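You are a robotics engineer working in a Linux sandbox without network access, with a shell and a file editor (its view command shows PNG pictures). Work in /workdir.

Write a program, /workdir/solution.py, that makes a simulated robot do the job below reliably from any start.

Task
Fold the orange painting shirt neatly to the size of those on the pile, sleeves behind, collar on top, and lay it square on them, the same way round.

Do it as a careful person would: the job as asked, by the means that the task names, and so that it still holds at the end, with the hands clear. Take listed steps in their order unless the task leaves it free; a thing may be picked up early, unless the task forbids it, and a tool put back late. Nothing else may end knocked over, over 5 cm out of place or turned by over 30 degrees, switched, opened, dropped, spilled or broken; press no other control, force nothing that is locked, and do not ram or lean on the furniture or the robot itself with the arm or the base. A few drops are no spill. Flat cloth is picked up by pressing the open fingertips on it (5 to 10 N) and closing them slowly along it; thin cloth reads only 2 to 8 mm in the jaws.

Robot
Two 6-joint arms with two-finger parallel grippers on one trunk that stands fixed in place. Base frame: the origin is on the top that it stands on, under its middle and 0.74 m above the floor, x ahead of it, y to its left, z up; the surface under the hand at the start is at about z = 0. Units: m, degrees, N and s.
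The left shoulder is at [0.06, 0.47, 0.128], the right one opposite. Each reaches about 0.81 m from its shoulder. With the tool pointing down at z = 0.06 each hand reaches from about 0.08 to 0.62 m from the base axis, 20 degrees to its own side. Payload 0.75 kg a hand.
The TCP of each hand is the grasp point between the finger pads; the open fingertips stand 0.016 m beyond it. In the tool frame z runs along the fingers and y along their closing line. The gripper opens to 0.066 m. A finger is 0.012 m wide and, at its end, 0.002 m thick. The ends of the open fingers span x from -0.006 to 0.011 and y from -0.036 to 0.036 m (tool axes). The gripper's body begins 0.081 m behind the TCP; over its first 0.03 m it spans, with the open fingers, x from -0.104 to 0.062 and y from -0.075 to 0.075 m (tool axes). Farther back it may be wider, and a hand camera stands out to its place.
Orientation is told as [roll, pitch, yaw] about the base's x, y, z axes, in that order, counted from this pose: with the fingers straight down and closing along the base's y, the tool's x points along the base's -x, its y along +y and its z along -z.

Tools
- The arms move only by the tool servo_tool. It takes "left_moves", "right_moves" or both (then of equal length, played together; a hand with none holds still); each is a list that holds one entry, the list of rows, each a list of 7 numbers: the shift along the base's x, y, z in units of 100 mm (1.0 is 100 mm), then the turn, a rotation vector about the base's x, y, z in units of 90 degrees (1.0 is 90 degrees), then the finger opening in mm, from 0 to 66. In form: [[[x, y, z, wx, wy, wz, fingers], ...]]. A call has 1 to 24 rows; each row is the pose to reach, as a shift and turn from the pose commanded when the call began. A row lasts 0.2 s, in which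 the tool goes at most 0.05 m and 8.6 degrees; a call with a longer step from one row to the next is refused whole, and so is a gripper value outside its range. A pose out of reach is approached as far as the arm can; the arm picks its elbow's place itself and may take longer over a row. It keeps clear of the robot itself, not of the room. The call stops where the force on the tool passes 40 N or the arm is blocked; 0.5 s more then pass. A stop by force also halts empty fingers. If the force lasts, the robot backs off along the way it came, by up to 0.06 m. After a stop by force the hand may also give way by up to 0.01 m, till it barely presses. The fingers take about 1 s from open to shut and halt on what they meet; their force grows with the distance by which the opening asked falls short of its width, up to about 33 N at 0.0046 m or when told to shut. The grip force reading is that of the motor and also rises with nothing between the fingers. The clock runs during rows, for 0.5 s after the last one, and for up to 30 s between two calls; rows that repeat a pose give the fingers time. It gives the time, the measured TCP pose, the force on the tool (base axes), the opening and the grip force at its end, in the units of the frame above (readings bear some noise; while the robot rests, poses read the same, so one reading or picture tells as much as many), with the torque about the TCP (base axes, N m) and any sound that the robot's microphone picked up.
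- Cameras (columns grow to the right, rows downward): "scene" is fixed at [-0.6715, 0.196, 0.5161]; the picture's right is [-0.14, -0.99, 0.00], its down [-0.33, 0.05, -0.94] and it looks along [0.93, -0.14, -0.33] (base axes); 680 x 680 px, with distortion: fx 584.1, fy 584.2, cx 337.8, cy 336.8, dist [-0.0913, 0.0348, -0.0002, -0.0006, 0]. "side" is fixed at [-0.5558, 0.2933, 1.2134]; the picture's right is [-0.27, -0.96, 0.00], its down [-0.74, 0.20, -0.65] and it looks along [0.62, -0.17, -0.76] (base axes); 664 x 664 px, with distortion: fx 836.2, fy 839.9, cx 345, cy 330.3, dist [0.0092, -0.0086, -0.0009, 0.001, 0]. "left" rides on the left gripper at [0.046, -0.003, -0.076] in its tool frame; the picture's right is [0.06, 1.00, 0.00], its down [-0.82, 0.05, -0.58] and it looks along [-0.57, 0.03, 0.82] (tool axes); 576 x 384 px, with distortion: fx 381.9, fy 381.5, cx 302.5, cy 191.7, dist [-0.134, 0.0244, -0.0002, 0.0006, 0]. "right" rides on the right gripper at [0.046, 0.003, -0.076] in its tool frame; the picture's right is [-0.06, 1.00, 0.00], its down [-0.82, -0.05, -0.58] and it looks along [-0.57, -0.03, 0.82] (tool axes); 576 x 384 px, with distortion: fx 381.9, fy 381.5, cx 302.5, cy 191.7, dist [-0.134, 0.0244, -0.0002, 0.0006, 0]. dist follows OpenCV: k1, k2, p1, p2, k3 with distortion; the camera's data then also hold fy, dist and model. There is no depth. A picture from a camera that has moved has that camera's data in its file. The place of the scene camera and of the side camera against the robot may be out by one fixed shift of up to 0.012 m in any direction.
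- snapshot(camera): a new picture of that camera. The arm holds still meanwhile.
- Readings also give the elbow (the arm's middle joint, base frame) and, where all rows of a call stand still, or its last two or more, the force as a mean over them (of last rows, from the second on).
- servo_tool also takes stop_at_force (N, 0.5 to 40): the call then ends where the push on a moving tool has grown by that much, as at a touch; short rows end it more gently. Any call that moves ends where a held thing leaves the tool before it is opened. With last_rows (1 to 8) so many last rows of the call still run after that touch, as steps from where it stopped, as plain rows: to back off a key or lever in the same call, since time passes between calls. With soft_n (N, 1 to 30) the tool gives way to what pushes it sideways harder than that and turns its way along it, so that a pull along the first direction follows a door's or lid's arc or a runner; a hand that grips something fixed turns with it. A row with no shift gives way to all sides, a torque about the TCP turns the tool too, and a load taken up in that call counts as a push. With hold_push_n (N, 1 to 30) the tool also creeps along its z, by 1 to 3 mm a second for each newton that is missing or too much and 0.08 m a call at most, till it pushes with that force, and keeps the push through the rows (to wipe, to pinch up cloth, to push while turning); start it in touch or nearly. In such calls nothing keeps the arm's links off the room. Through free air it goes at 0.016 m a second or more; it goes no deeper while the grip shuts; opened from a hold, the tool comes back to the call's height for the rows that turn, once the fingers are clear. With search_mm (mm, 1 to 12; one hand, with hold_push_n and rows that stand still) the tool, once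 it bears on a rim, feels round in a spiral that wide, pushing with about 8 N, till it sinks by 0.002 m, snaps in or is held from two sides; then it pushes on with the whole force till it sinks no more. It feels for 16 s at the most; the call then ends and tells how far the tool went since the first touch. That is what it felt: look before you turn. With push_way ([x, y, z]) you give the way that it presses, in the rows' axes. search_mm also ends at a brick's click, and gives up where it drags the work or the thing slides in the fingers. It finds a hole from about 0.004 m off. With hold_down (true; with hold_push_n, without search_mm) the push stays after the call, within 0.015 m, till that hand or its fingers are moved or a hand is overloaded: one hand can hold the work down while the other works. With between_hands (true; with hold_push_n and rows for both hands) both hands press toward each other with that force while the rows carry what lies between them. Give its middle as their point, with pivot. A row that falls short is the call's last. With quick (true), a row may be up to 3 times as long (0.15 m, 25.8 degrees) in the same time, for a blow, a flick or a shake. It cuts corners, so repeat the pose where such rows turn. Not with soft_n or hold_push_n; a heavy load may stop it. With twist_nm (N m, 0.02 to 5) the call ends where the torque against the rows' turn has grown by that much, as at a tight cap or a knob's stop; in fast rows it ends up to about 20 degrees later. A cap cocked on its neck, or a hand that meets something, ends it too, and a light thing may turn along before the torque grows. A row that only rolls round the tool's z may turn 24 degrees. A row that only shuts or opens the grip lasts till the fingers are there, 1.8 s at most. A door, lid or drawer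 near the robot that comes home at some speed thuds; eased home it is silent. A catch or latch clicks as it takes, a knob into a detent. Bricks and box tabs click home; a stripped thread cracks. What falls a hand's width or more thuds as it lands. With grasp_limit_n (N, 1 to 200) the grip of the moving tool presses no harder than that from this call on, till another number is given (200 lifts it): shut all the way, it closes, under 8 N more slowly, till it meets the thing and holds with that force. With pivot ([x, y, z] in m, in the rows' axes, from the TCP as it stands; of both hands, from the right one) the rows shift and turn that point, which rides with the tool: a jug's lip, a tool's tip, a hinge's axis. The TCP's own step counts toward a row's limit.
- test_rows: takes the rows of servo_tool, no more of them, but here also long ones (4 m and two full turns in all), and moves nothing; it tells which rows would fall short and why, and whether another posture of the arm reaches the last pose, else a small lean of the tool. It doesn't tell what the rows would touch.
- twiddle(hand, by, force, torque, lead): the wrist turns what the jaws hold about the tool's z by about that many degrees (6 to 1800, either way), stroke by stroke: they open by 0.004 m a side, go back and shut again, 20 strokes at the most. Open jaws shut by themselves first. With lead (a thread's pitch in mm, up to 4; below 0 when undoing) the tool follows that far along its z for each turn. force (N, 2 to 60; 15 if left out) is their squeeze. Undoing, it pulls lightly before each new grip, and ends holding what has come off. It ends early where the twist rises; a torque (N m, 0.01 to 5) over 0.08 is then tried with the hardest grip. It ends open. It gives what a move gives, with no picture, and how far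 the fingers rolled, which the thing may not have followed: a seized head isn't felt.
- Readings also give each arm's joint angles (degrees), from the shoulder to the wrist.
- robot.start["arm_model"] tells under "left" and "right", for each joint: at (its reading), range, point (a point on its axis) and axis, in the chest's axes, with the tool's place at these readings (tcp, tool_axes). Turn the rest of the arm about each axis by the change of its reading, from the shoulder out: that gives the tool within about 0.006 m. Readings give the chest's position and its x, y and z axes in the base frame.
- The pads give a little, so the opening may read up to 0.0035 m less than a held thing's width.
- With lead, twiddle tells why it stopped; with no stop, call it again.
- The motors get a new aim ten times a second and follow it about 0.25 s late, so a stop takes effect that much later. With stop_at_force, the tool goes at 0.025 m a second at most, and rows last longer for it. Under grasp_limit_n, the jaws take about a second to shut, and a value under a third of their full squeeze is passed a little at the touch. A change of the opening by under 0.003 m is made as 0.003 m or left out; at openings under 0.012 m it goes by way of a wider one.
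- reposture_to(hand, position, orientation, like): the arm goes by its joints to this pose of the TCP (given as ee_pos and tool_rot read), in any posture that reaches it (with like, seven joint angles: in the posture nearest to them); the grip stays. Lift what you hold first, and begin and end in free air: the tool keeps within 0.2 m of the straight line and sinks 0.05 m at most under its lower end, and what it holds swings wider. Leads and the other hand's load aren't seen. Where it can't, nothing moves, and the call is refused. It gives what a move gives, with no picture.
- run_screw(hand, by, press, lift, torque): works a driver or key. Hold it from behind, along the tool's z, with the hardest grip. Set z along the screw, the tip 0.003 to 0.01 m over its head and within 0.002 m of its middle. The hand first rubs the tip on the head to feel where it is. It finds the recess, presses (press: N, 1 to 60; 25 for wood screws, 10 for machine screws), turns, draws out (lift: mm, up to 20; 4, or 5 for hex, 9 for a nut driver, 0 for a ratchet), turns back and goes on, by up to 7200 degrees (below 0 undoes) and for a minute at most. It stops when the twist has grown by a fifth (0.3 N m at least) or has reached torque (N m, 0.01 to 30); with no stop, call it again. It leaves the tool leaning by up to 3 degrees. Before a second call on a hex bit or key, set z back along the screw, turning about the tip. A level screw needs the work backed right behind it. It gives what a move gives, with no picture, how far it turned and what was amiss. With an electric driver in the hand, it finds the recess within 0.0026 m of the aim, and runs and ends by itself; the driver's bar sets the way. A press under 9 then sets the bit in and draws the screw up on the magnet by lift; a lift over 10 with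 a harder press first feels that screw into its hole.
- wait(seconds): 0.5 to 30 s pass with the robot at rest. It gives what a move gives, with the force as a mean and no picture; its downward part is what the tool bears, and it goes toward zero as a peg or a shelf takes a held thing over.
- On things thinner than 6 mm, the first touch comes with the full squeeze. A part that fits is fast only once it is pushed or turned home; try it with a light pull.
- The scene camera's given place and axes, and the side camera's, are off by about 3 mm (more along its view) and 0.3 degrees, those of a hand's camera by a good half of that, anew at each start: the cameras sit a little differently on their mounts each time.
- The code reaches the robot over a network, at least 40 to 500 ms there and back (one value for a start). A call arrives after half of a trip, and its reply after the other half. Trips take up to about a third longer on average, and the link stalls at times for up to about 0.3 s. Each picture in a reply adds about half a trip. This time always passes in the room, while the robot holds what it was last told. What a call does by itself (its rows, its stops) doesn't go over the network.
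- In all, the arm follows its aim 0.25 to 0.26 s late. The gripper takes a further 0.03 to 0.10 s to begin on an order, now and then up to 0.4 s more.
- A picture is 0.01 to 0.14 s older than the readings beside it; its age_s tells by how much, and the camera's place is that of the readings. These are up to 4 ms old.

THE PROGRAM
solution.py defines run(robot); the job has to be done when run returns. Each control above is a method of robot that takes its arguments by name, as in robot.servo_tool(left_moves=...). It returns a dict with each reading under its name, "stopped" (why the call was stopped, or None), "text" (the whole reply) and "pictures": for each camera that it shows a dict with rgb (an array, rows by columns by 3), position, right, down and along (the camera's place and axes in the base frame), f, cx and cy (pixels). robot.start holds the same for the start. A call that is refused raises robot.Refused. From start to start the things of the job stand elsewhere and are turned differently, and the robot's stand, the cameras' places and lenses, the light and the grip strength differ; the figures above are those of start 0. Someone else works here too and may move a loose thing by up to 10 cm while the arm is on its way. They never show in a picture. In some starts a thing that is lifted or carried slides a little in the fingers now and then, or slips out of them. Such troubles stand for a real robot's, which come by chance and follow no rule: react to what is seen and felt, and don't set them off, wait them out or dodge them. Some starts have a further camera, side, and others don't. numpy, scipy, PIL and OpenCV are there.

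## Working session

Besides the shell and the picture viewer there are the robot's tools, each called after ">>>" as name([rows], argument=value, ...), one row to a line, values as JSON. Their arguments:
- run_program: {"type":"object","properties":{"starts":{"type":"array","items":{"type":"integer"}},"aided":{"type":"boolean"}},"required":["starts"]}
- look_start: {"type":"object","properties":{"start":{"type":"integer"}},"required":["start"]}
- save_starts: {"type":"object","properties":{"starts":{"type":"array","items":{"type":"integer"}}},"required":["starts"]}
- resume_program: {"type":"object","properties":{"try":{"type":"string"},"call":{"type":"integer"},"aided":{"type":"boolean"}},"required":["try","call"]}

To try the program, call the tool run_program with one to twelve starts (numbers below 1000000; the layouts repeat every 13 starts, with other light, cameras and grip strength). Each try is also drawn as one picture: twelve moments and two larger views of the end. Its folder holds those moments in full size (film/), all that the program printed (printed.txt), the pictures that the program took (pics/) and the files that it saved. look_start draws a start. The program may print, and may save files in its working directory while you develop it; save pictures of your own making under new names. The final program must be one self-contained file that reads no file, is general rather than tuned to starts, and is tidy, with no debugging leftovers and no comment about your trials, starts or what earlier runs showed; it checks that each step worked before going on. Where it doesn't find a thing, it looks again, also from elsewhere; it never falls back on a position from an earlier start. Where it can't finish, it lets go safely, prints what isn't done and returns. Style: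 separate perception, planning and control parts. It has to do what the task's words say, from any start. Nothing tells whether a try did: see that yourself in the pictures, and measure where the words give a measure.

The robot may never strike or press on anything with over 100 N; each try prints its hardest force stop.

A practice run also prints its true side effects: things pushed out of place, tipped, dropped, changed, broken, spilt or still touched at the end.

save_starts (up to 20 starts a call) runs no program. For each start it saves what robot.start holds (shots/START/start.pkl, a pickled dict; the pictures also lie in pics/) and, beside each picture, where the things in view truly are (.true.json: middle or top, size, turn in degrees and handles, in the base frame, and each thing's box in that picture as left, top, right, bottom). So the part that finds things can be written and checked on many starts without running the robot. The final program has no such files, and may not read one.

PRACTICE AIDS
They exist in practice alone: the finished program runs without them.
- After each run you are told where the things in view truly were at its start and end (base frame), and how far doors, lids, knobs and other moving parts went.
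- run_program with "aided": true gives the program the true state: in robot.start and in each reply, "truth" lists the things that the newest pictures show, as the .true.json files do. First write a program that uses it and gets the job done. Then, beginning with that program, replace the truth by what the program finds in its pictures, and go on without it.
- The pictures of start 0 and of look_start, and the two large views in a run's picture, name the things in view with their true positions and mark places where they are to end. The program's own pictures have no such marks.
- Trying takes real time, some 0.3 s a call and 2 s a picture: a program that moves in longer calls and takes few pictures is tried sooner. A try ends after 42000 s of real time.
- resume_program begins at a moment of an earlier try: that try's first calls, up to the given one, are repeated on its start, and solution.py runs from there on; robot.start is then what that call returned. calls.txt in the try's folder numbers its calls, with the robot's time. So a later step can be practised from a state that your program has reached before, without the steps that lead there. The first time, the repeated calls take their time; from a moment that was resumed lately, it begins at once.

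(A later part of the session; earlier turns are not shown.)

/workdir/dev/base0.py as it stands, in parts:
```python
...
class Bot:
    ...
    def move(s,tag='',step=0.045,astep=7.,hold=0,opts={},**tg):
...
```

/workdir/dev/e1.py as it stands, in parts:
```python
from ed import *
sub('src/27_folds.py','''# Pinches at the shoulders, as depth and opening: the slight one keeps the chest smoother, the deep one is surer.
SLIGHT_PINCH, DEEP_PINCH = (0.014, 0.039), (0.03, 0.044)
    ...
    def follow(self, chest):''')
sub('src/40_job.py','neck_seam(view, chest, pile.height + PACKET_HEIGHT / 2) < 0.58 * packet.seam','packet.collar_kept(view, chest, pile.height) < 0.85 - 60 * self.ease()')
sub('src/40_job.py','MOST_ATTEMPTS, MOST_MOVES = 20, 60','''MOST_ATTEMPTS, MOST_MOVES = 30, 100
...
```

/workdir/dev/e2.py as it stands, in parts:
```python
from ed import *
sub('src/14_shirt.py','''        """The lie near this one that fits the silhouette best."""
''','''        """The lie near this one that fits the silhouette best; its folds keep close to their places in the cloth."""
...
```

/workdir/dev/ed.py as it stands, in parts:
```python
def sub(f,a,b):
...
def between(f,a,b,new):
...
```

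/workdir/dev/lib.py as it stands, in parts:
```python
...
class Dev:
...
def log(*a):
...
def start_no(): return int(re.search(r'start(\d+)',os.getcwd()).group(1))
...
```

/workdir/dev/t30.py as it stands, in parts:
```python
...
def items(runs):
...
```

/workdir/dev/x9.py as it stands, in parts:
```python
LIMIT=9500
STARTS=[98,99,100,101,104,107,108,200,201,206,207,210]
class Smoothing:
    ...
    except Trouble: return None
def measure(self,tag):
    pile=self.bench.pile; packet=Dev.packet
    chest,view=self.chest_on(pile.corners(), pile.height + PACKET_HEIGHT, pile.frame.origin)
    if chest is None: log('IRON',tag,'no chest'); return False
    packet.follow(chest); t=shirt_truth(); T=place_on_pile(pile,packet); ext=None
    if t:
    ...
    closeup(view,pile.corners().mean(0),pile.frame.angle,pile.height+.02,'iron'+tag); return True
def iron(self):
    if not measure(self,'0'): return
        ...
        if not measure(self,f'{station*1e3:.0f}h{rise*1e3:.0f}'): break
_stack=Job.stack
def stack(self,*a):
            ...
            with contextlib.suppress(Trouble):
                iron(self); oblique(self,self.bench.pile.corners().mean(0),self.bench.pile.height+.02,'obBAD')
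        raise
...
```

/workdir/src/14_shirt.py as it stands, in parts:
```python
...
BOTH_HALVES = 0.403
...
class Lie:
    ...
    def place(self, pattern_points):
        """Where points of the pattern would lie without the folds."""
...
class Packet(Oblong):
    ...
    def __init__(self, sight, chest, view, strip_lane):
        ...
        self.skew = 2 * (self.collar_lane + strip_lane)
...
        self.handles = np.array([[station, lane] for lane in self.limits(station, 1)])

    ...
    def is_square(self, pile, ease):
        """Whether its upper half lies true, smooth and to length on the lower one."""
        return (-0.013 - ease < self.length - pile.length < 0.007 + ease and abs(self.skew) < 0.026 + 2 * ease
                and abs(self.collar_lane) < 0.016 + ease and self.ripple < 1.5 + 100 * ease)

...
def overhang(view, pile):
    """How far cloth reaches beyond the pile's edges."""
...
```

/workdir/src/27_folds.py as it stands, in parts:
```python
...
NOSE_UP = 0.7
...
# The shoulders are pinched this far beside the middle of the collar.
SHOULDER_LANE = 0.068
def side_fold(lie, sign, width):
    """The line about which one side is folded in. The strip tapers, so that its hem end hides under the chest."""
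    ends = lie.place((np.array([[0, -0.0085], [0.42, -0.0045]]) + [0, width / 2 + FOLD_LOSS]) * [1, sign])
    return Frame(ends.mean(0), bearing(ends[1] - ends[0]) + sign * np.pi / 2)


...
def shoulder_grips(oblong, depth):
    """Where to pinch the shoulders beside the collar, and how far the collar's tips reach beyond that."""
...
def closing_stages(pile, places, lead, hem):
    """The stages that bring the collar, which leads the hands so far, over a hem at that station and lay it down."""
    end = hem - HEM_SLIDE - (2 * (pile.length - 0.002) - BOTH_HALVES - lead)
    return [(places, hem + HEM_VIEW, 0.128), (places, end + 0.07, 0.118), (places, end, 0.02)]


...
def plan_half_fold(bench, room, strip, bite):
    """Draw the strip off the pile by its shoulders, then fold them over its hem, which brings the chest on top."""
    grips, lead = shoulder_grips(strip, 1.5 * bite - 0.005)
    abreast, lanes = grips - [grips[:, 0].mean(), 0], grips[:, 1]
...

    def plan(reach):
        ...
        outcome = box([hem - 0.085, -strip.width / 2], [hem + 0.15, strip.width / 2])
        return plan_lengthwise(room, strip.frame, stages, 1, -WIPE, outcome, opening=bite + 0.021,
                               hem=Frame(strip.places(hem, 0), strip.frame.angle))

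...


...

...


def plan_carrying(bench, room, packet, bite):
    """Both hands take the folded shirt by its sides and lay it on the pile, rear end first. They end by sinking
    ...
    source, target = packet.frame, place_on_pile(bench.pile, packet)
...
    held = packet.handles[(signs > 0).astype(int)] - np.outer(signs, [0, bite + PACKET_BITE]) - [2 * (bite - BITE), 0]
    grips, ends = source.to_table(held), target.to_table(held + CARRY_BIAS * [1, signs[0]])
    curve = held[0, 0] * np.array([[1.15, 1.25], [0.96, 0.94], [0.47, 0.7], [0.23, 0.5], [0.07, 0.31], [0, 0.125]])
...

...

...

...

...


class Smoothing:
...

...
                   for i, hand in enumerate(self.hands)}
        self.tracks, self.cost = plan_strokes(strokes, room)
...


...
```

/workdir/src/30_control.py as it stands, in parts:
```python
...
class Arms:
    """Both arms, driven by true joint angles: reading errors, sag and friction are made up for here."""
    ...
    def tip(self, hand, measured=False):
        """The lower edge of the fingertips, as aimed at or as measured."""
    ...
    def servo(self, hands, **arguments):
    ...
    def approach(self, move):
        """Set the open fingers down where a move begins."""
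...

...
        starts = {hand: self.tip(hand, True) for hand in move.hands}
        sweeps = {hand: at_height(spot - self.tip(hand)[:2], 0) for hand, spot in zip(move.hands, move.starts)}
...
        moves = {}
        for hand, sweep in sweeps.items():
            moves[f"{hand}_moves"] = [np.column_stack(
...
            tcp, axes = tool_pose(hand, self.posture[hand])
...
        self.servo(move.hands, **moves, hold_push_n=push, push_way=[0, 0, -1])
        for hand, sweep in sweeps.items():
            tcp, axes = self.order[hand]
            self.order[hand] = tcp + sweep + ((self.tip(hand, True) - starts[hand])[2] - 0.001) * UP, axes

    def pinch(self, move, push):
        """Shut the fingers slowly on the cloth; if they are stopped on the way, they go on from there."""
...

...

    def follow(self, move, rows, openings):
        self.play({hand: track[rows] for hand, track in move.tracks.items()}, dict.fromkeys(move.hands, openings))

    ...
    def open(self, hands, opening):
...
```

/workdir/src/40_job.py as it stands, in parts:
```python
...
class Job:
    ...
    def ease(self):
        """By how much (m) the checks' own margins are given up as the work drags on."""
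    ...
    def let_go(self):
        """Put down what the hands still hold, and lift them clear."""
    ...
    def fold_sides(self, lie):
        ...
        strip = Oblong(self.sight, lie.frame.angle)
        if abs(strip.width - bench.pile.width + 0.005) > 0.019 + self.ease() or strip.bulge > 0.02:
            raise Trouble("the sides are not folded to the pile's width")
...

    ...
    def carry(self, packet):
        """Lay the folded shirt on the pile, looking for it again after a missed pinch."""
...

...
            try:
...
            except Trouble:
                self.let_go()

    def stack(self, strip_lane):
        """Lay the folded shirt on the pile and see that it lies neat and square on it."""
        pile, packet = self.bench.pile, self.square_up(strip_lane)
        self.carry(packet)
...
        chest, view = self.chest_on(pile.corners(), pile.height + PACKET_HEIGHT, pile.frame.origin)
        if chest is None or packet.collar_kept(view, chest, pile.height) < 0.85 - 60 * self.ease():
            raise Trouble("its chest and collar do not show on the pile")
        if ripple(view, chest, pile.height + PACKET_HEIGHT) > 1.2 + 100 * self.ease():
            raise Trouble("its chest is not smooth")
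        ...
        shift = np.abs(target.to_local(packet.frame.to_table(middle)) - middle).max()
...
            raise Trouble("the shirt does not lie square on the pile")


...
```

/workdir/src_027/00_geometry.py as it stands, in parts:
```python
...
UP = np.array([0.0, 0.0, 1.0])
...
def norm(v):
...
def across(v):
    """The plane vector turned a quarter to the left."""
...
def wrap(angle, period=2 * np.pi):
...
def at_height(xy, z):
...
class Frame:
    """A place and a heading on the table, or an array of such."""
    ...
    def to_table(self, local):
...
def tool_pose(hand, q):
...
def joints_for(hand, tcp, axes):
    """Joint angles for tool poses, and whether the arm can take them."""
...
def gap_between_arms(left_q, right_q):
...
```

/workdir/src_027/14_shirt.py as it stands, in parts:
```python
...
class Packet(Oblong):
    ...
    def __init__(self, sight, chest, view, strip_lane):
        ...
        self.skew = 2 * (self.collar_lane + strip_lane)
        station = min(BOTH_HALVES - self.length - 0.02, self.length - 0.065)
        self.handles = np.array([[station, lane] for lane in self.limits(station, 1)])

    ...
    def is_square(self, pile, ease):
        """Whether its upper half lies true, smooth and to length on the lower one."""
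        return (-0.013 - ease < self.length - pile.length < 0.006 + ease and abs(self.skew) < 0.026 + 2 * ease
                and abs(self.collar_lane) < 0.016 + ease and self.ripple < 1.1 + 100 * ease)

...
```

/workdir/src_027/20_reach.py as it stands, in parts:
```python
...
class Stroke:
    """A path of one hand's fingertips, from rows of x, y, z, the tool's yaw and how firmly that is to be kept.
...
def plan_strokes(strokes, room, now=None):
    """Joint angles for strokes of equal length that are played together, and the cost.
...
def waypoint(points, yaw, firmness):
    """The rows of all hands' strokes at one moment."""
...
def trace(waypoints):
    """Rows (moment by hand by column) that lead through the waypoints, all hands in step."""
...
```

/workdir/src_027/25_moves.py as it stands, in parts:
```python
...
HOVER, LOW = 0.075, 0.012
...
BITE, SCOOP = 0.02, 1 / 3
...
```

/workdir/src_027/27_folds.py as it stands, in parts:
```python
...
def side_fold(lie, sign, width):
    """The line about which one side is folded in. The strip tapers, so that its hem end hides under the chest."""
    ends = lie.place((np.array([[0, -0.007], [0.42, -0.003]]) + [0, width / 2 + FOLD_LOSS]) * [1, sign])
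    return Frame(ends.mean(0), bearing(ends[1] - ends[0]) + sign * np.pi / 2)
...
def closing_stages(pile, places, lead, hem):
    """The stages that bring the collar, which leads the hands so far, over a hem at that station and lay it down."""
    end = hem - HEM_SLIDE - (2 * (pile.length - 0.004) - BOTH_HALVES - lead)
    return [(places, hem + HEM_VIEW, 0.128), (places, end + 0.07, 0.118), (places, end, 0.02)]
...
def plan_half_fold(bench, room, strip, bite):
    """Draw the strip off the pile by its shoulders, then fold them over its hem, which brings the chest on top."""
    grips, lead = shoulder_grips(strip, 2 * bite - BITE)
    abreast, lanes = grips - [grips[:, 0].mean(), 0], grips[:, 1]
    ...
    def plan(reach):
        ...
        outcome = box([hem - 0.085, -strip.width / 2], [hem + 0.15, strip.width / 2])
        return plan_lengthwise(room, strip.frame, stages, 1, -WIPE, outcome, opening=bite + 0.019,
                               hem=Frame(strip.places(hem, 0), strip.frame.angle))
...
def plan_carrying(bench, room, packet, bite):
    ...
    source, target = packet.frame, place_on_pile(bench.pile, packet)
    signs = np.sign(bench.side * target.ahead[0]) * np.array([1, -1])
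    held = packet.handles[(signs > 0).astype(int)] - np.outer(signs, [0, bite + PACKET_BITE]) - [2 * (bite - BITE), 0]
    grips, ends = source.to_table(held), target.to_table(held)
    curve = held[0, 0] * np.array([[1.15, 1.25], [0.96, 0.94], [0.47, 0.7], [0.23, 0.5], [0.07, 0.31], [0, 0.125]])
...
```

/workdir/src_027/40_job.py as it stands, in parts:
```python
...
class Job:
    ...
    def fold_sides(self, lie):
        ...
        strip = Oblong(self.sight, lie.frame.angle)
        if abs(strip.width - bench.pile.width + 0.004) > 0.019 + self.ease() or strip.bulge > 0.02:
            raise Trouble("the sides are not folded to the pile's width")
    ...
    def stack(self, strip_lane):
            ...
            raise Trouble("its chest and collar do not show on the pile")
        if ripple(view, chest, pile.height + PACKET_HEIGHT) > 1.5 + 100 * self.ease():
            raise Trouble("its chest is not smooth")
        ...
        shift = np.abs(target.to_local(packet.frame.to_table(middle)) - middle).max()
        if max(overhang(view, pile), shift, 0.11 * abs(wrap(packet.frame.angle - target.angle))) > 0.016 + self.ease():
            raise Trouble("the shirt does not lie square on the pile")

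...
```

View /workdir/v/a.png

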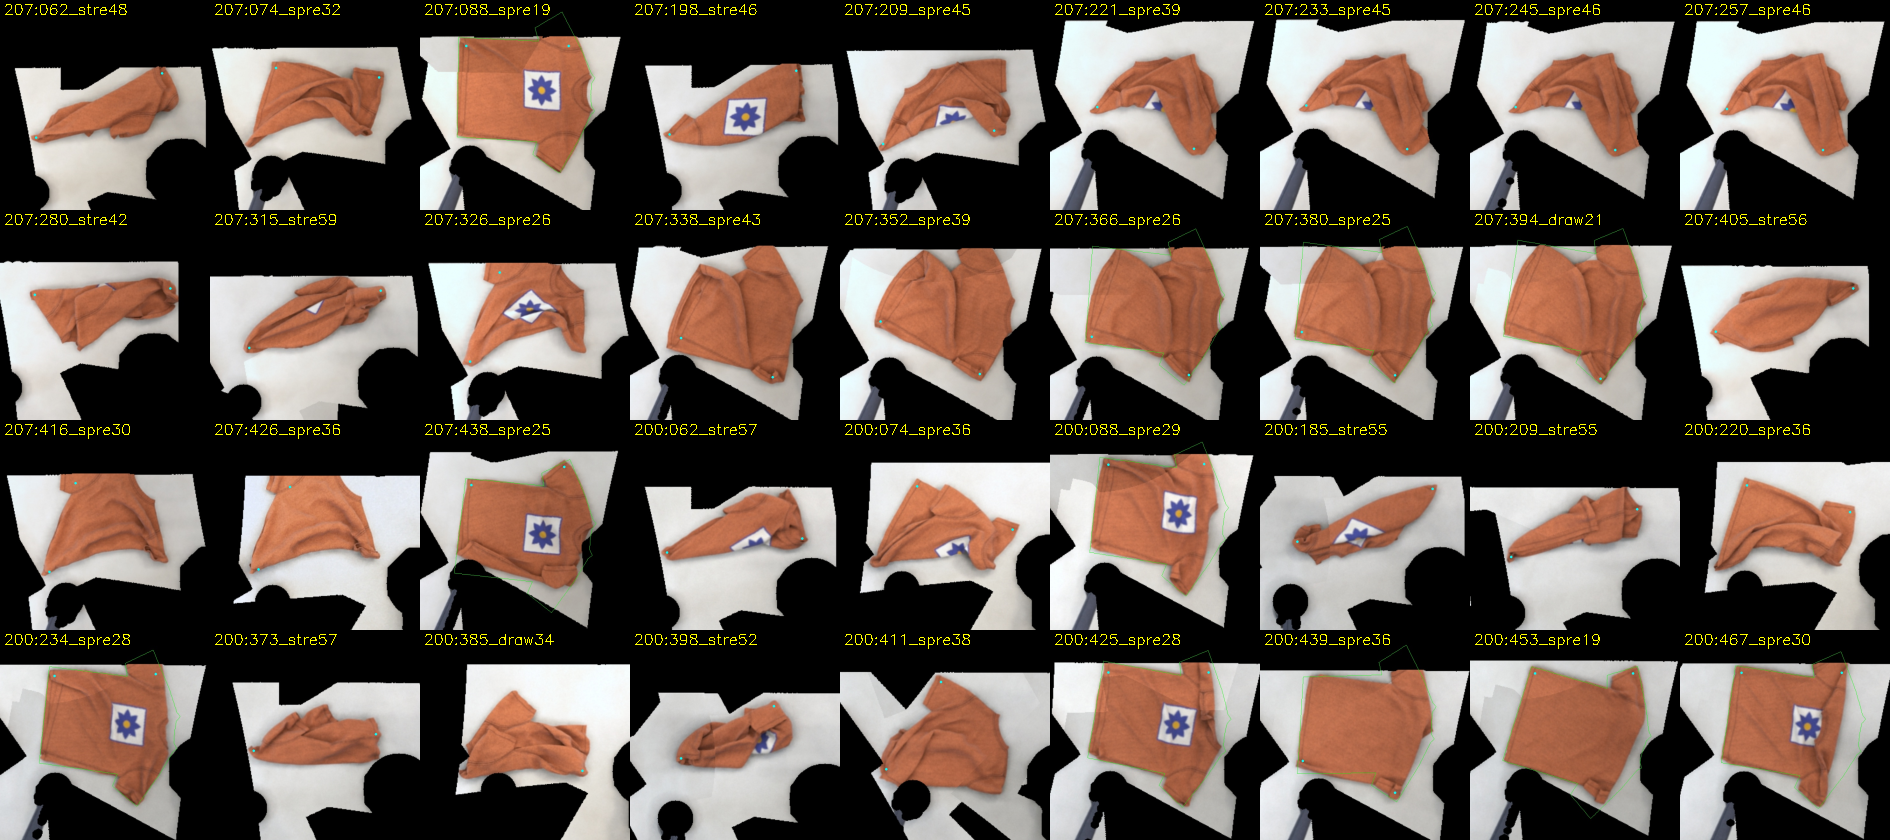

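```bash
cd /workdir; cp -r src src_027; cd dev; cat > e3.py <<'EOF'
from ed import *
F='src/27_folds.py'; S='src/14_shirt.py'; J='src/40_job.py'; C='src/30_control.py'
sub(S,'station = min(BOTH_HALVES - self.length - 0.02, self.length - 0.065)','station = min(BOTH_HALVES - self.length - 0.022, self.length - 0.068, 0.145)')
sub(S,'self.length - pile.length < 0.006 + ease','self.length - pile.length < 0.007 + ease')
sub(S,'self.ripple < 1.1 + 100 * ease','self.ripple < 1.5 + 100 * ease')
sub(F,'(pile.length - 0.004)','(pile.length - 0.002)')
sub(F,'[[0, -0.007], [0.42, -0.003]]','[[0, -0.0085], [0.42, -0.0045]]')
sub(J,'strip.width - bench.pile.width + 0.004','strip.width - bench.pile.width + 0.005')
sub(F,'shoulder_grips(strip, 2 * bite - BITE)','shoulder_grips(strip, 1.5 * bite - 0.005)')
sub(F,'opening=bite + 0.019','opening=bite + 0.021')
sub(F,'''# The shoulders are pinched''','''# The carried shirt lands short of the folder's side and with its collar turned that way; the hands aim off by this.
CARRY_BIAS = np.array([[-0.002, 0.003], [0.001, 0.003]])
# The shoulders are pinched''')
sub(F,'''    signs = np.sign(bench.side * target.ahead[0]) * np.array([1, -1])
''','''    signs = sides_of_hands(bench, target)
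''')
sub(F,'target.to_table(held)','target.to_table(held + CARRY_BIAS * [1, signs[0]])')
sub(F,'''def plan_carrying(''','''def sides_of_hands(bench, frame):
    """On which side of a frame on the pile (1 for its left) the folder works, and on which the stacker."""
    return np.sign(bench.side * frame.ahead[0]) * np.array([1, -1])


def plan_carrying(''')
s=open('/workdir/'+F).read().rstrip('\n')+'''


class Smoothing:
    """Joint tracks that set the open fingers of both hands down side by side on the stacked shirt, so far from its
    rear end, and lift them off again where they have stroked it toward its sides."""

    def __init__(self, bench, room, station, lane, toe):
        frame = Frame(bench.pile.frame.to_table([station - bench.pile.tail, 0]), bench.pile.frame.angle)
        outward = np.outer(sides_of_hands(bench, frame), across(frame.ahead))
        inner, outer = frame.origin + lane * outward, frame.origin + min(lane + SMOOTHING_STROKE, 0.08) * outward
        rows = trace([waypoint(at_height(places, bench.pile.height + 0.02 + rise), frame.angle + np.pi / 2, 3)
                      for places, rise in ((inner, HOVER), (inner, 0), (outer, 0), (outer, HOVER))])
        self.hands, self.opening, self.pinch, self.starts = [bench.folder, bench.stacker], 56.0, len(rows) // 2 - 1, outer
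        strokes = {hand: Stroke(hand, rows[:, i], self.opening, len(rows) - 1, -toe * outward[i])
                   for i, hand in enumerate(self.hands)}
        self.tracks, self.cost = plan_strokes(strokes, room)
        self.cost += 30 * lane + 100 * max(0.028 - gap_between_arms(self.tracks["left"], self.tracks["right"]).min(), 0)


def plan_smoothing(bench, room, station):
    """Smooth the stacked shirt from as near its middle as the hands have room for."""
    return cheapest(lambda lane, toe: Smoothing(bench, room, station, lane, toe),
                    itertools.product((0.04, 0.05, 0.06), (0.25, 0.45)), lambda move: 0)


'''
s=s.replace('''# The shoulders are pinched''','''# On the pile, the shirt is smoothed at these distances from its rear end, by strokes of this length.
SMOOTHING_STATIONS, SMOOTHING_STROKE = (0.06, 0.14), 0.02
# The shoulders are pinched''')
open('/workdir/'+F,'w').write(s)
between(C,'    def press(','    def pinch(','''    def press(self, move, push, shares, opening=0.0):
        """Press the fingertips on the cloth with this force (N) while they go, row by row and by these shares, to the
        move's starts and to this opening."""
        starts = {hand: self.tip(hand, True) for hand in move.hands}
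        sweeps = {hand: at_height(spot - self.tip(hand)[:2], 0) for hand, spot in zip(move.hands, move.starts)}
        grips = np.interp(shares, [0, 1], [move.opening, opening])
        moves = {}
        for hand, sweep in sweeps.items():
            moves[f"{hand}_moves"] = [np.column_stack(
                [10 * np.outer(shares, sweep), np.zeros((len(shares), 3)), grips]).tolist()]
            tcp, axes = tool_pose(hand, self.posture[hand])
            self.posture[hand], self.opening[hand] = joints_for(hand, tcp + sweep, axes)[0], opening
        self.servo(move.hands, **moves, hold_push_n=push, push_way=[0, 0, -1])
        for hand, sweep in sweeps.items():
            tcp, axes = self.order[hand]
            self.order[hand] = tcp + sweep + ((self.tip(hand, True) - starts[hand])[2] - 0.001) * UP, axes

''')
sub(C,'''    def follow(self''','''    def smooth(self, move):
        """Stroke the cloth outward with both hands, pressing lightly and alike so that it stays in place."""
        self.approach(move)
        self.press(move, 3, [0] * 10 + [0.2, 0.4, 0.6, 0.8, 1, 1], move.opening)
        self.follow(move, np.r_[-move.pinch:0], move.opening)

    def follow(self''')
sub(J,'''    def stack(self''','''    def smooth(self):
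        """Stroke the waves out of the shirt on the pile, as far as the hands can."""
        for station in SMOOTHING_STATIONS:
            try:
                self.arms.smooth(plan_smoothing(self.bench, self.arms.room, station))
            except Trouble:
                self.let_go()

    def stack(self''')
sub(J,'''        self.carry(packet)
''','''        self.carry(packet)
        self.smooth()
''')
sub(J,'PACKET_HEIGHT) > 1.5 + 100','PACKET_HEIGHT) > 1.2 + 100')
sub(J,'''        if max(overhang(view, pile), shift, 0.11 * abs(wrap(packet.frame.angle - target.angle))) > 0.016 + self.ease():
''','''        askew = 0.13 * abs(wrap(packet.frame.angle - target.angle))
        if max(overhang(view, pile), shift, askew) > 0.017 + self.ease():
''')
EOF
./py e3.py; awk 'length>120{print FILENAME": "FNR}' ../src/*.py; sed -n '/^def find_pile/,/^class Bench/p;/^class Pile/,/^def /p' ../src/12_bench.py | head -90
```

```text
../src/27_folds.py: 173
class Pile:
    """The folded shirts. Their frame lies at the top one's flower and heads toward its collar."""

    def __init__(self, frame, height, tail, width):
        self.frame, self.height, self.tail, self.width = frame, height, tail, width
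        self.length = tail + FLOWER_TO_COLLAR

    def corners(self, margin=0.0):
        half = self.width / 2 + margin
        return self.frame.to_table(box([-self.tail - margin, -half], [FLOWER_TO_COLLAR + margin, half]))

    def distance(self, xy):
        middle = [(FLOWER_TO_COLLAR - self.tail) / 2, 0]
        excess = np.abs(self.frame.to_local(xy) - middle) - [self.length / 2, self.width / 2]
        return norm(np.maximum(excess, 0)) + np.minimum(excess.max(-1), 0)

    def shadow(self, view, height):
        """The cells of the plane at that height which the pile covers or hides from the camera."""
        corners, camera = self.corners(0.014), view.position
        cast = camera[:2] + (corners - camera[:2]) * (camera[2] - height) / (camera[2] - self.height)
        return polygon_mask(hull(np.vstack([corners, cast])))


def find_pile(views, height, near=None):
def find_pile(views, height, near=None):
    """The pile, placed by the view that looks most steeply down on it, or None."""
    found = []
    for view in views:
        chest = find_chest(view, height, near)
        size = chest and measure_top(view, chest, height)
        if size and 0.02 < size[0] < 0.1 and 0.14 < size[1] < 0.25:
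            found.append((unit(view.position - at_height(chest.origin, height))[2], chest, size))
    if not found:
        return None
    _, chest, _ = max(found, key=lambda entry: entry[0])
    return Pile(chest, height, *np.percentile([size for _, _, size in found], 25, axis=0))


def find_table_ends(views):
    """The x of the table's back and front ends, each with whether a wall may stand there."""
    steps, counts, falls = (np.zeros(MAP_SHAPE[0]) for _ in range(3))
    points, rows = at_height(MAP_XY, 0), MAP_XY[:, 0, 0]
    for view in views:
        rgb = view.sample(points)
        usable = (view.sample(points, clear_of_fingers(view)) == 255) & ~is_orange(rgb)
        usable &= (unit(view.position - points)[..., 2] > 0.5) & (np.abs(MAP_XY[..., 1]) < 0.4)
        usable = morph(usable, cv2.MORPH_ERODE, 10)
        shade = cv2.blur(np.log(rgb.mean(-1) + 8), (9, 1))
        steps += (usable & (np.ptp([np.roll(shade, i, 0) for i in range(-3, 4)], axis=0) > 0.1)).sum(1)
        falls += (usable & (np.abs(np.roll(shade, 8, 0) - np.roll(shade, -8, 0)) > 0.5)).sum(1)
        counts += usable.sum(1)
    steps, falls = steps / (counts + 10), falls / (counts + 10)
    ends = []
    for outward in (np.nonzero(rows < -0.02)[0][::-1], np.nonzero(rows > 0.3)[0]):
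        edge = outward[steps[outward] > 0.6]
        if len(edge):
            edge = edge[np.abs(edge - edge[0]) <= 8]
            ends.append((rows[edge].mean(), falls[edge].mean() < 0.5))
        else:
            ends.append((rows[[outward[0], *outward[counts[outward] > 30]][-1]], True))
    return ends


class Bench:
```

```bash
cd /workdir/dev; cat > e4.py <<'EOF'
from ed import *
F='src/27_folds.py'; C='src/30_control.py'
sub(F,'[[-0.002, 0.003], [0.001, 0.003]]','[[0.002, 0.003], [-0.002, 0.003]]')
sub(F,'''# The carried shirt lands short of the folder's side and with its collar turned that way; the hands aim off by this.''','''# The folder's hand tips over farther than the stacker's in the carry, which the two make up for by aiming off so.''')
between(F,'        inner, outer = frame.origin','def plan_smoothing','''        self.hands, self.opening = [bench.folder, bench.stacker], 56.0
        self.starts = frame.origin + min(lane + SMOOTHING_STROKE, 0.08) * outward
        landing, lifting = (trace([waypoint(at_height(places, bench.pile.height + 0.02 + rise), frame.angle + np.pi / 2, 3)
                                   for rise in rises])
                            for places, rises in ((frame.origin + lane * outward, (HOVER, 0)), (self.starts, (0, HOVER))))
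        self.rows, self.pinch = np.concatenate([landing, lifting]), len(landing) - 1
        strokes = {hand: Stroke(hand, self.rows[:, i], self.opening, len(self.rows) - 1, -toe * outward[i])
                   for i, hand in enumerate(self.hands)}
        self.tracks, self.cost = plan_strokes(strokes, room)
        self.cost += 30 * lane + 100 * max(0.028 - gap_between_arms(self.tracks["left"], self.tracks["right"]).min(), 0)


''')
between(F,'        frame = Frame(bench.pile.frame.to_table([station','        self.rows, self.pinch','''        def vertical(places, rises):
            return trace([waypoint(at_height(places, pile.height + 0.02 + rise), pile.frame.angle + np.pi / 2, 3)
                          for rise in rises])

        pile, self.hands, self.opening = bench.pile, [bench.folder, bench.stacker], 56.0
        middle = pile.frame.to_table([station - pile.tail, 0])
        outward = np.outer(sides_of_hands(bench, pile.frame), across(pile.frame.ahead))
        self.starts = middle + min(lane + SMOOTHING_STROKE, 0.08) * outward
        landing, lifting = vertical(middle + lane * outward, (HOVER, 0)), vertical(self.starts, (0, HOVER))
''')
sub(C,'np.r_[-move.pinch:0]','np.r_[move.pinch + 2:len(move.rows)]')
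s=open('x9.py').read()
a=s.index('class Smoothing'); b=s.index('def measure'); s=s[:a]+s[b:]
a=s.index('def iron'); b=s.index('_stack=Job.stack')
s=s[:a]+'''_sm=Job.smooth
def smooth(self):
    global SMOOTHING_STROKE,SMOOTHING_STATIONS
    if not measure(self,'0'): return
    Dev.n=getattr(Dev,'n',STARTS.index(start_no()) if start_no() in STARTS else 0)+1
    SMOOTHING_STROKE=(.012,.028)[Dev.n%2]
    for st in (.06,.14):
        SMOOTHING_STATIONS=(st,); _sm(self)
        if not measure(self,f'{st*1e3:.0f}s{SMOOTHING_STROKE*1e3:.0f}'): break
Job.smooth=smooth
_pr=Arms.press
def pr(self,move,push,*a):
    try: return _pr(self,move,push,*a)
    finally:
        o=self.reply
        if push==3: log('PRESS',round(move.cost,2),*[f"{h[0]} lean {np.degrees(np.arccos(-tool_pose(h,self.posture[h])[1][2,2])):.0f} z {1e3*(self.tip(h,True)[2]-self.room.pile.height):.0f} off {1e3*norm(self.tip(h,True)[:2]-s):.0f} F {o[h+'_wrist_force']}" for h,s in zip(move.hands,move.starts)],o['stopped'] or '')
Arms.press=pr
'''+s[b:]
s=s.replace("iron(self); oblique","oblique")
s=s.replace("STARTS=[98,99,100,101,104,107,108,200,201,206,207,210]","STARTS=[202,203,204,205,208,209,211,212,213,214,219,220]")
s=s.replace("""    log('IRON',tag,""","""    P=max([x for x in Dev.truth or [] if 'folded' in x['name']],key=lambda x:x['centre'][2],default=None)
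    log('IRON',tag,'pile',P and (P['centre'][:2],P['yaw']),""")
open('x9.py','w').write(s)
EOF
./py e4.py; awk 'length>120{print FILENAME": "FNR}' ../src/*.py; python3 -c "print([s%13 for s in [202,203,204,205,208,209,211,212,213,214,219,220]])"; ./build.sh dev/x9.py; ON=1 ./fakeall.sh 1 5 | tail -3; grep -hE '^(IRON|PRESS|REJ|STACKED|LETGO)' /tmp/runs/fake_start{1,5}/log.txt | cut -c1-170 | head -16
```

```text
[7, 8, 9, 10, 0, 1, 3, 4, 5, 6, 11, 12]
built
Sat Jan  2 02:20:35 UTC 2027
1 carried 174;1 carried 220;Not done: the shirt is not folded and on the pile, as the shirt was not found.;1 ok 100;5 carried 169;5 carried 215;Not done: the shirt is not folded and on the pile, as the shirt was not found.;5 ok 105;
IRON 0 pile None #175 z None rip 0.11 kept 0.0 over 3 ext None flower [49. -0.] 0.0
PRESS 11.76 l lean 31 z 13 off 2 F [-1.0, -0.2, 0.9] r lean 20 z 17 off 3 F [0.3, -0.4, -0.2] 
IRON 60s28 pile None #183 z None rip 0.12 kept 0.0 over 3 ext None flower [49. -0.] 0.0
PRESS 3.31 l lean 36 z 12 off 2 F [-1.0, -0.2, 0.9] r lean 10 z 17 off 3 F [0.3, -0.4, -0.2] 
IRON 140s28 pile None #191 z None rip 0.12 kept 0.0 over 5 ext None flower [49.  0.] -0.0
REJECTED its chest and collar do not show on the pile
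LETGO solution.Trouble: its chest and collar do not show on the pile
LETGO solution.Trouble: the shirt was not found
LETGO solution.Trouble: the shirt was not found
LETGO solution.Trouble: the shirt was not found
LETGO solution.Trouble: the shirt was not found
LETGO solution.Trouble: the shirt was not found
LETGO solution.Trouble: the shirt was not found
LETGO solution.Trouble: the shirt was not found
LETGO solution.Trouble: the shirt was not found
LETGO solution.Trouble: the shirt was not found
```

>>> run_program(starts=[202,203,204,205,208,209,211,212,213,214,219,220], aided=true)

```text
start 202: the program ran to its end; ended at 830 s after 390 calls; force stops 0; side effects: none; picture: runs/028_start202/film.png
truly, at the start (base frame, m): orange painting shirt middle [0.145, 0.095, 0.028], its own corners (two of the hem, then the upper outer ends) [[0.087, 0.125, 0.002], [0.098, 0.034, 0.002], [0.122, 0.001, 0.001], [0.118, 0.184, 0.001]], the middle of its top edge [0.239, 0.055, 0.002], 21% lying open; folded orange shirt middle [0.192, -0.236, 0.031], turned -80.0 degrees; folded orange shirt middle [0.203, -0.224, 0.01], turned -83.0 degrees
truly, at the end (base frame, m): orange painting shirt middle [0.23, 0.315, 0.017], its own corners (two of the hem, then the upper outer ends) [[0.302, 0.418, 0.002], [0.306, 0.539, 0.005], [0.24, 0.291, 0.008], [0.252, 0.25, 0.001]], the middle of its top edge [0.18, 0.157, 0.002], 32% lying open; folded orange shirt middle [0.191, -0.231, 0.031], turned -81.0 degrees; folded orange shirt middle [0.202, -0.22, 0.01], turned -84.0 degrees
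dev time limit

start 203: the program ran to its end; ended at 918 s after 388 calls; force stops 0; side effects: none; picture: runs/028_start203/film.png
truly, at the start (base frame, m): orange painting shirt middle [0.234, 0.05, 0.028], its own corners (two of the hem, then the upper outer ends) [[0.173, 0.074, 0.002], [0.193, -0.016, 0.002], [0.22, -0.046, 0.001], [0.198, 0.136, 0.001]], the middle of its top edge [0.331, 0.02, 0.002], 21% lying open; folded orange shirt middle [0.283, -0.279, 0.031], turned -80.0 degrees; folded orange shirt middle [0.294, -0.267, 0.01], turned -82.0 degrees; green paint pot middle [0.273, -0.84, 0.024], turned 90.0 degrees
truly, at the end (base frame, m): orange painting shirt middle [0.269, -0.274, 0.052], its own corners (two of the hem, then the upper outer ends) [[0.334, -0.233, 0.05], [0.35, -0.296, 0.05], [0.277, -0.243, 0.047], [0.321, -0.311, 0.055]], the middle of its top edge [0.382, -0.234, 0.043], 29% lying open; folded orange shirt middle [0.283, -0.279, 0.031], turned -80.0 degrees; folded orange shirt middle [0.294, -0.266, 0.01], turned -82.0 degrees
The shirt lies on the pile.

start 204: the program ran to its end; ended at 860 s after 400 calls; force stops 0; side effects: none; picture: runs/028_start204/film.png
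truly, at the start (base frame, m): orange painting shirt middle [0.199, 0.123, 0.028], its own corners (two of the hem, then the upper outer ends) [[0.135, 0.138, 0.002], [0.168, 0.052, 0.002], [0.199, 0.026, 0.001], [0.151, 0.203, 0.001]], the middle of its top edge [0.3, 0.106, 0.002], 21% lying open; folded orange shirt middle [0.279, -0.297, 0.031], turned -108.0 degrees; folded orange shirt middle [0.288, -0.296, 0.01], turned -110.0 degrees
truly, at the end (base frame, m): orange painting shirt middle [0.415, 0.31, 0.006], its own corners (two of the hem, then the upper outer ends) [[0.453, 0.035, 0.013], [0.312, 0.286, 0.021], [0.591, 0.519, 0.028], [0.197, 0.257, 0.002]], the middle of its top edge [0.357, 0.464, 0.002], 65% lying open; folded orange shirt middle [0.279, -0.297, 0.031], turned -108.0 degrees; folded orange shirt middle [0.288, -0.296, 0.01], turned -110.0 degrees
dev time limit

start 205: the program ran to its end; ended at 951 s after 437 calls; force stops 0; side effects: none; picture: runs/028_start205/film.png
truly, at the start (base frame, m): orange painting shirt middle [0.189, 0.184, 0.028], its own corners (two of the hem, then the upper outer ends) [[0.124, 0.181, 0.002], [0.179, 0.107, 0.002], [0.216, 0.091, 0.001], [0.121, 0.248, 0.001]], the middle of its top edge [0.291, 0.196, 0.002], 20% lying open; folded orange shirt middle [0.213, -0.253, 0.031], turned -62.0 degrees; folded orange shirt middle [0.22, -0.248, 0.01], turned -65.0 degrees; green paint pot middle [0.273, -0.74, 0.024], turned 90.0 degrees; pink paint pot middle [0.31, -0.81, 0.024], turned 90.0 degrees
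truly, at the end (base frame, m): orange painting shirt middle [0.198, -0.25, 0.052], its own corners (two of the hem, then the upper outer ends) [[0.24, -0.152, 0.048], [0.283, -0.292, 0.051], [0.227, -0.269, 0.046], [0.251, -0.269, 0.054]], the middle of its top edge [0.286, -0.186, 0.043], 30% lying open; folded orange shirt middle [0.213, -0.248, 0.031], turned -65.0 degrees; folded orange shirt middle [0.219, -0.243, 0.01], turned -65.0 degrees
The shirt lies on the pile.

start 208: the program ran to its end; ended at 855 s after 368 calls; force stops 0; side effects: none; picture: runs/028_start208/film.png
truly, at the start (base frame, m): orange painting shirt middle [0.197, 0.194, 0.028], its own corners (two of the hem, then the upper outer ends) [[0.133, 0.184, 0.002], [0.195, 0.116, 0.002], [0.234, 0.104, 0.001], [0.123, 0.25, 0.001]], the middle of its top edge [0.297, 0.217, 0.002], 20% lying open; folded orange shirt middle [0.241, -0.158, 0.031], turned -83.0 degrees; folded orange shirt middle [0.253, -0.148, 0.01], turned -86.0 degrees
truly, at the end (base frame, m): orange painting shirt middle [0.312, 0.158, 0.016], its own corners (two of the hem, then the upper outer ends) [[0.357, 0.399, 0.009], [0.352, 0.291, 0.001], [0.238, 0.061, 0.009], [0.372, 0.177, 0.001]], the middle of its top edge [0.281, 0.002, 0.002], 33% lying open; folded orange shirt middle [0.233, -0.187, 0.031], turned -104.0 degrees; folded orange shirt middle [0.249, -0.163, 0.01], turned -91.0 degrees
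dev time limit

start 209: the program ran to its end; ended at 964 s after 438 calls; force stops 0; side effects: none; picture: runs/028_start209/film.png
truly, at the start (base frame, m): orange painting shirt middle [0.127, 0.1, 0.028], its own corners (two of the hem, then the upper outer ends) [[0.069, 0.13, 0.002], [0.08, 0.039, 0.002], [0.105, 0.006, 0.001], [0.1, 0.189, 0.001]], the middle of its top edge [0.221, 0.06, 0.002], 21% lying open; folded orange shirt middle [0.136, -0.265, 0.031], turned -100.0 degrees; folded orange shirt middle [0.145, -0.267, 0.01], turned -103.0 degrees
truly, at the end (base frame, m): orange painting shirt middle [0.125, -0.243, 0.054], its own corners (two of the hem, then the upper outer ends) [[0.185, -0.181, 0.043], [0.18, -0.318, 0.048], [0.102, -0.277, 0.063], [0.151, -0.29, 0.064]], the middle of its top edge [0.236, -0.251, 0.043], 29% lying open; folded orange shirt middle [0.135, -0.259, 0.031], turned -101.0 degrees
dev time limit

start 211: the program ran to its end; ended at 822 s after 341 calls; force stops 0; side effects: none; picture: runs/028_start211/film.png
truly, at the start (base frame, m): orange painting shirt middle [0.189, 0.07, 0.028], its own corners (two of the hem, then the upper outer ends) [[0.124, 0.071, 0.002], [0.173, -0.006, 0.002], [0.21, -0.025, 0.001], [0.126, 0.138, 0.001]], the middle of its top edge [0.291, 0.074, 0.002], 20% lying open; folded orange shirt middle [0.29, -0.299, 0.031], turned -64.0 degrees; folded orange shirt middle [0.297, -0.294, 0.01], turned -66.0 degrees
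truly, at the end (base frame, m): orange painting shirt middle [0.287, -0.292, 0.053], its own corners (two of the hem, then the upper outer ends) [[0.332, -0.251, 0.048], [0.368, -0.299, 0.047], [0.314, -0.274, 0.049], [0.33, -0.324, 0.056]], the middle of its top edge [0.387, -0.233, 0.042], 29% lying open; folded orange shirt middle [0.289, -0.297, 0.031], turned -64.0 degrees; folded orange shirt middle [0.296, -0.291, 0.01], turned -67.0 degrees
The shirt lies on the pile.

start 212: the program ran to its end; ended at 909 s after 428 calls; force stops 0; side effects: none; picture: runs/028_start212/film.png
truly, at the start (base frame, m): orange painting shirt middle [0.222, 0.113, 0.028], its own corners (two of the hem, then the upper outer ends) [[0.169, 0.152, 0.002], [0.166, 0.06, 0.002], [0.186, 0.024, 0.001], [0.209, 0.206, 0.001]], the middle of its top edge [0.309, 0.06, 0.002], 20% lying open; folded orange shirt middle [0.28, -0.243, 0.031], turned -118.0 degrees; folded orange shirt middle [0.289, -0.24, 0.01], turned -120.0 degrees; green paint pot middle [0.273, -0.84, 0.024], turned 90.0 degrees
truly, at the end (base frame, m): orange painting shirt middle [0.215, 0.035, 0.013], its own corners (two of the hem, then the upper outer ends) [[0.291, -0.043, 0.015], [0.188, -0.011, 0.006], [0.189, 0.029, 0.005], [0.166, -0.002, 0.02]], the middle of its top edge [0.206, -0.09, 0.002], 30% lying open
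dev time limit

start 213: the program ran to its end; ended at 837 s after 405 calls; force stops 0; side effects: painting shirt is still touched; picture: runs/028_start213/film.png
truly, at the start (base frame, m): orange painting shirt middle [0.203, -0.112, 0.028], its own corners (two of the hem, then the upper outer ends) [[0.266, -0.129, 0.002], [0.237, -0.042, 0.002], [0.206, -0.016, 0.001], [0.248, -0.194, 0.001]], the middle of its top edge [0.103, -0.092, 0.002], 20% lying open; folded orange shirt middle [0.15, 0.251, 0.031], turned 124.0 degrees; folded orange shirt middle [0.146, 0.245, 0.01], turned 122.0 degrees; black paint pot middle [0.225, 0.79, 0.024], turned -90.0 degrees; blue paint pot middle [0.151, 0.79, 0.024], turned -90.0 degrees
truly, at the end (base frame, m): orange painting shirt middle [0.275, -0.389, 0.017], its own corners (two of the hem, then the upper outer ends) [[0.188, -0.375, 0.023], [0.234, -0.302, 0.002], [0.254, -0.216, 0.014], [0.232, -0.38, 0.011]], the middle of its top edge [0.242, -0.309, 0.029], 28% lying open; folded orange shirt middle [0.15, 0.251, 0.031], turned 124.0 degrees; folded orange shirt middle [0.146, 0.245, 0.01], turned 122.0 degrees
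dev time limit

start 214: the program ran to its end; ended at 853 s after 404 calls; force stops 0; side effects: none; picture: runs/028_start214/film.png
truly, at the start (base frame, m): orange painting shirt middle [0.215, -0.261, 0.028], its own corners (two of the hem, then the upper outer ends) [[0.28, -0.268, 0.002], [0.238, -0.187, 0.002], [0.204, -0.165, 0.001], [0.272, -0.335, 0.001]], the middle of its top edge [0.113, -0.256, 0.002], 20% lying open; folded orange shirt middle [0.219, 0.263, 0.031], turned 93.0 degrees; orange paint pot middle [0.349, 0.74, 0.024], turned -90.0 degrees; folded orange shirt middle [0.208, 0.257, 0.01], turned 90.0 degrees; black paint pot middle [0.275, 0.74, 0.024], turned -90.0 degrees; blue paint pot middle [0.201, 0.74, 0.024], turned -90.0 degrees; purple paint pot middle [0.386, 0.81, 0.024], turned -90.0 degrees; teal paint pot middle [0.312, 0.81, 0.024], turned -90.0 degrees
truly, at the end (base frame, m): orange painting shirt middle [0.189, -0.11, 0.012], its own corners (two of the hem, then the upper outer ends) [[0.385, -0.122, 0.002], [0.158, -0.294, 0.001], [0.292, -0.233, 0.009], [0.143, 0.08, 0.021]], the middle of its top edge [0.215, 0.007, 0.007], 47% lying open; folded orange shirt middle [0.219, 0.263, 0.031], turned 93.0 degrees; folded orange shirt middle [0.208, 0.257, 0.01], turned 90.0 degrees
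dev time limit

start 219: the program ran to its end; ended at 781 s after 358 calls; force stops 0; side effects: painting shirt is still touched; picture: runs/028_start219/film.png
truly, at the start (base frame, m): orange painting shirt middle [0.194, -0.232, 0.028], its own corners (two of the hem, then the upper outer ends) [[0.259, -0.242, 0.002], [0.22, -0.159, 0.002], [0.186, -0.136, 0.001], [0.248, -0.308, 0.001]], the middle of its top edge [0.093, -0.224, 0.002], 20% lying open; black paint pot middle [0.275, 0.74, 0.024], turned -90.0 degrees; blue paint pot middle [0.201, 0.74, 0.024], turned -90.0 degrees; folded orange shirt middle [0.154, 0.21, 0.031], turned 77.0 degrees; folded orange shirt middle [0.145, 0.211, 0.01], turned 74.0 degrees; green paint pot middle [0.127, 0.74, 0.024], turned -90.0 degrees
truly, at the end (base frame, m): orange painting shirt middle [0.212, -0.191, 0.008], its own corners (two of the hem, then the upper outer ends) [[-0.03, -0.232, 0.004], [0.044, -0.017, 0.012], [0.37, -0.092, 0.001], [0.252, -0.368, 0.001]], the middle of its top edge [0.412, -0.222, 0.002], 77% lying open; folded orange shirt middle [0.153, 0.206, 0.031], turned 78.0 degrees; folded orange shirt middle [0.143, 0.207, 0.01], turned 75.0 degrees
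dev time limit

start 220: the program ran to its end; ended at 787 s after 362 calls; force stops 0; side effects: none; picture: runs/028_start220/film.png
truly, at the start (base frame, m): orange painting shirt middle [0.223, -0.184, 0.028], its own corners (two of the hem, then the upper outer ends) [[0.285, -0.204, 0.002], [0.26, -0.115, 0.002], [0.23, -0.087, 0.001], [0.264, -0.267, 0.001]], the middle of its top edge [0.124, -0.159, 0.002], 20% lying open; folded orange shirt middle [0.099, 0.221, 0.031], turned 119.0 degrees; folded orange shirt middle [0.093, 0.216, 0.01], turned 116.0 degrees
truly, at the end (base frame, m): orange painting shirt middle [0.23, -0.249, 0.015], its own corners (two of the hem, then the upper outer ends) [[0.161, -0.037, 0.033], [0.308, -0.172, 0.002], [0.185, -0.45, 0.006], [0.244, -0.332, 0.003]], the middle of its top edge [0.341, -0.336, 0.002], 39% lying open; folded orange shirt middle [0.099, 0.221, 0.031], turned 119.0 degrees; folded orange shirt middle [0.093, 0.216, 0.01], turned 116.0 degrees
dev time limit
```

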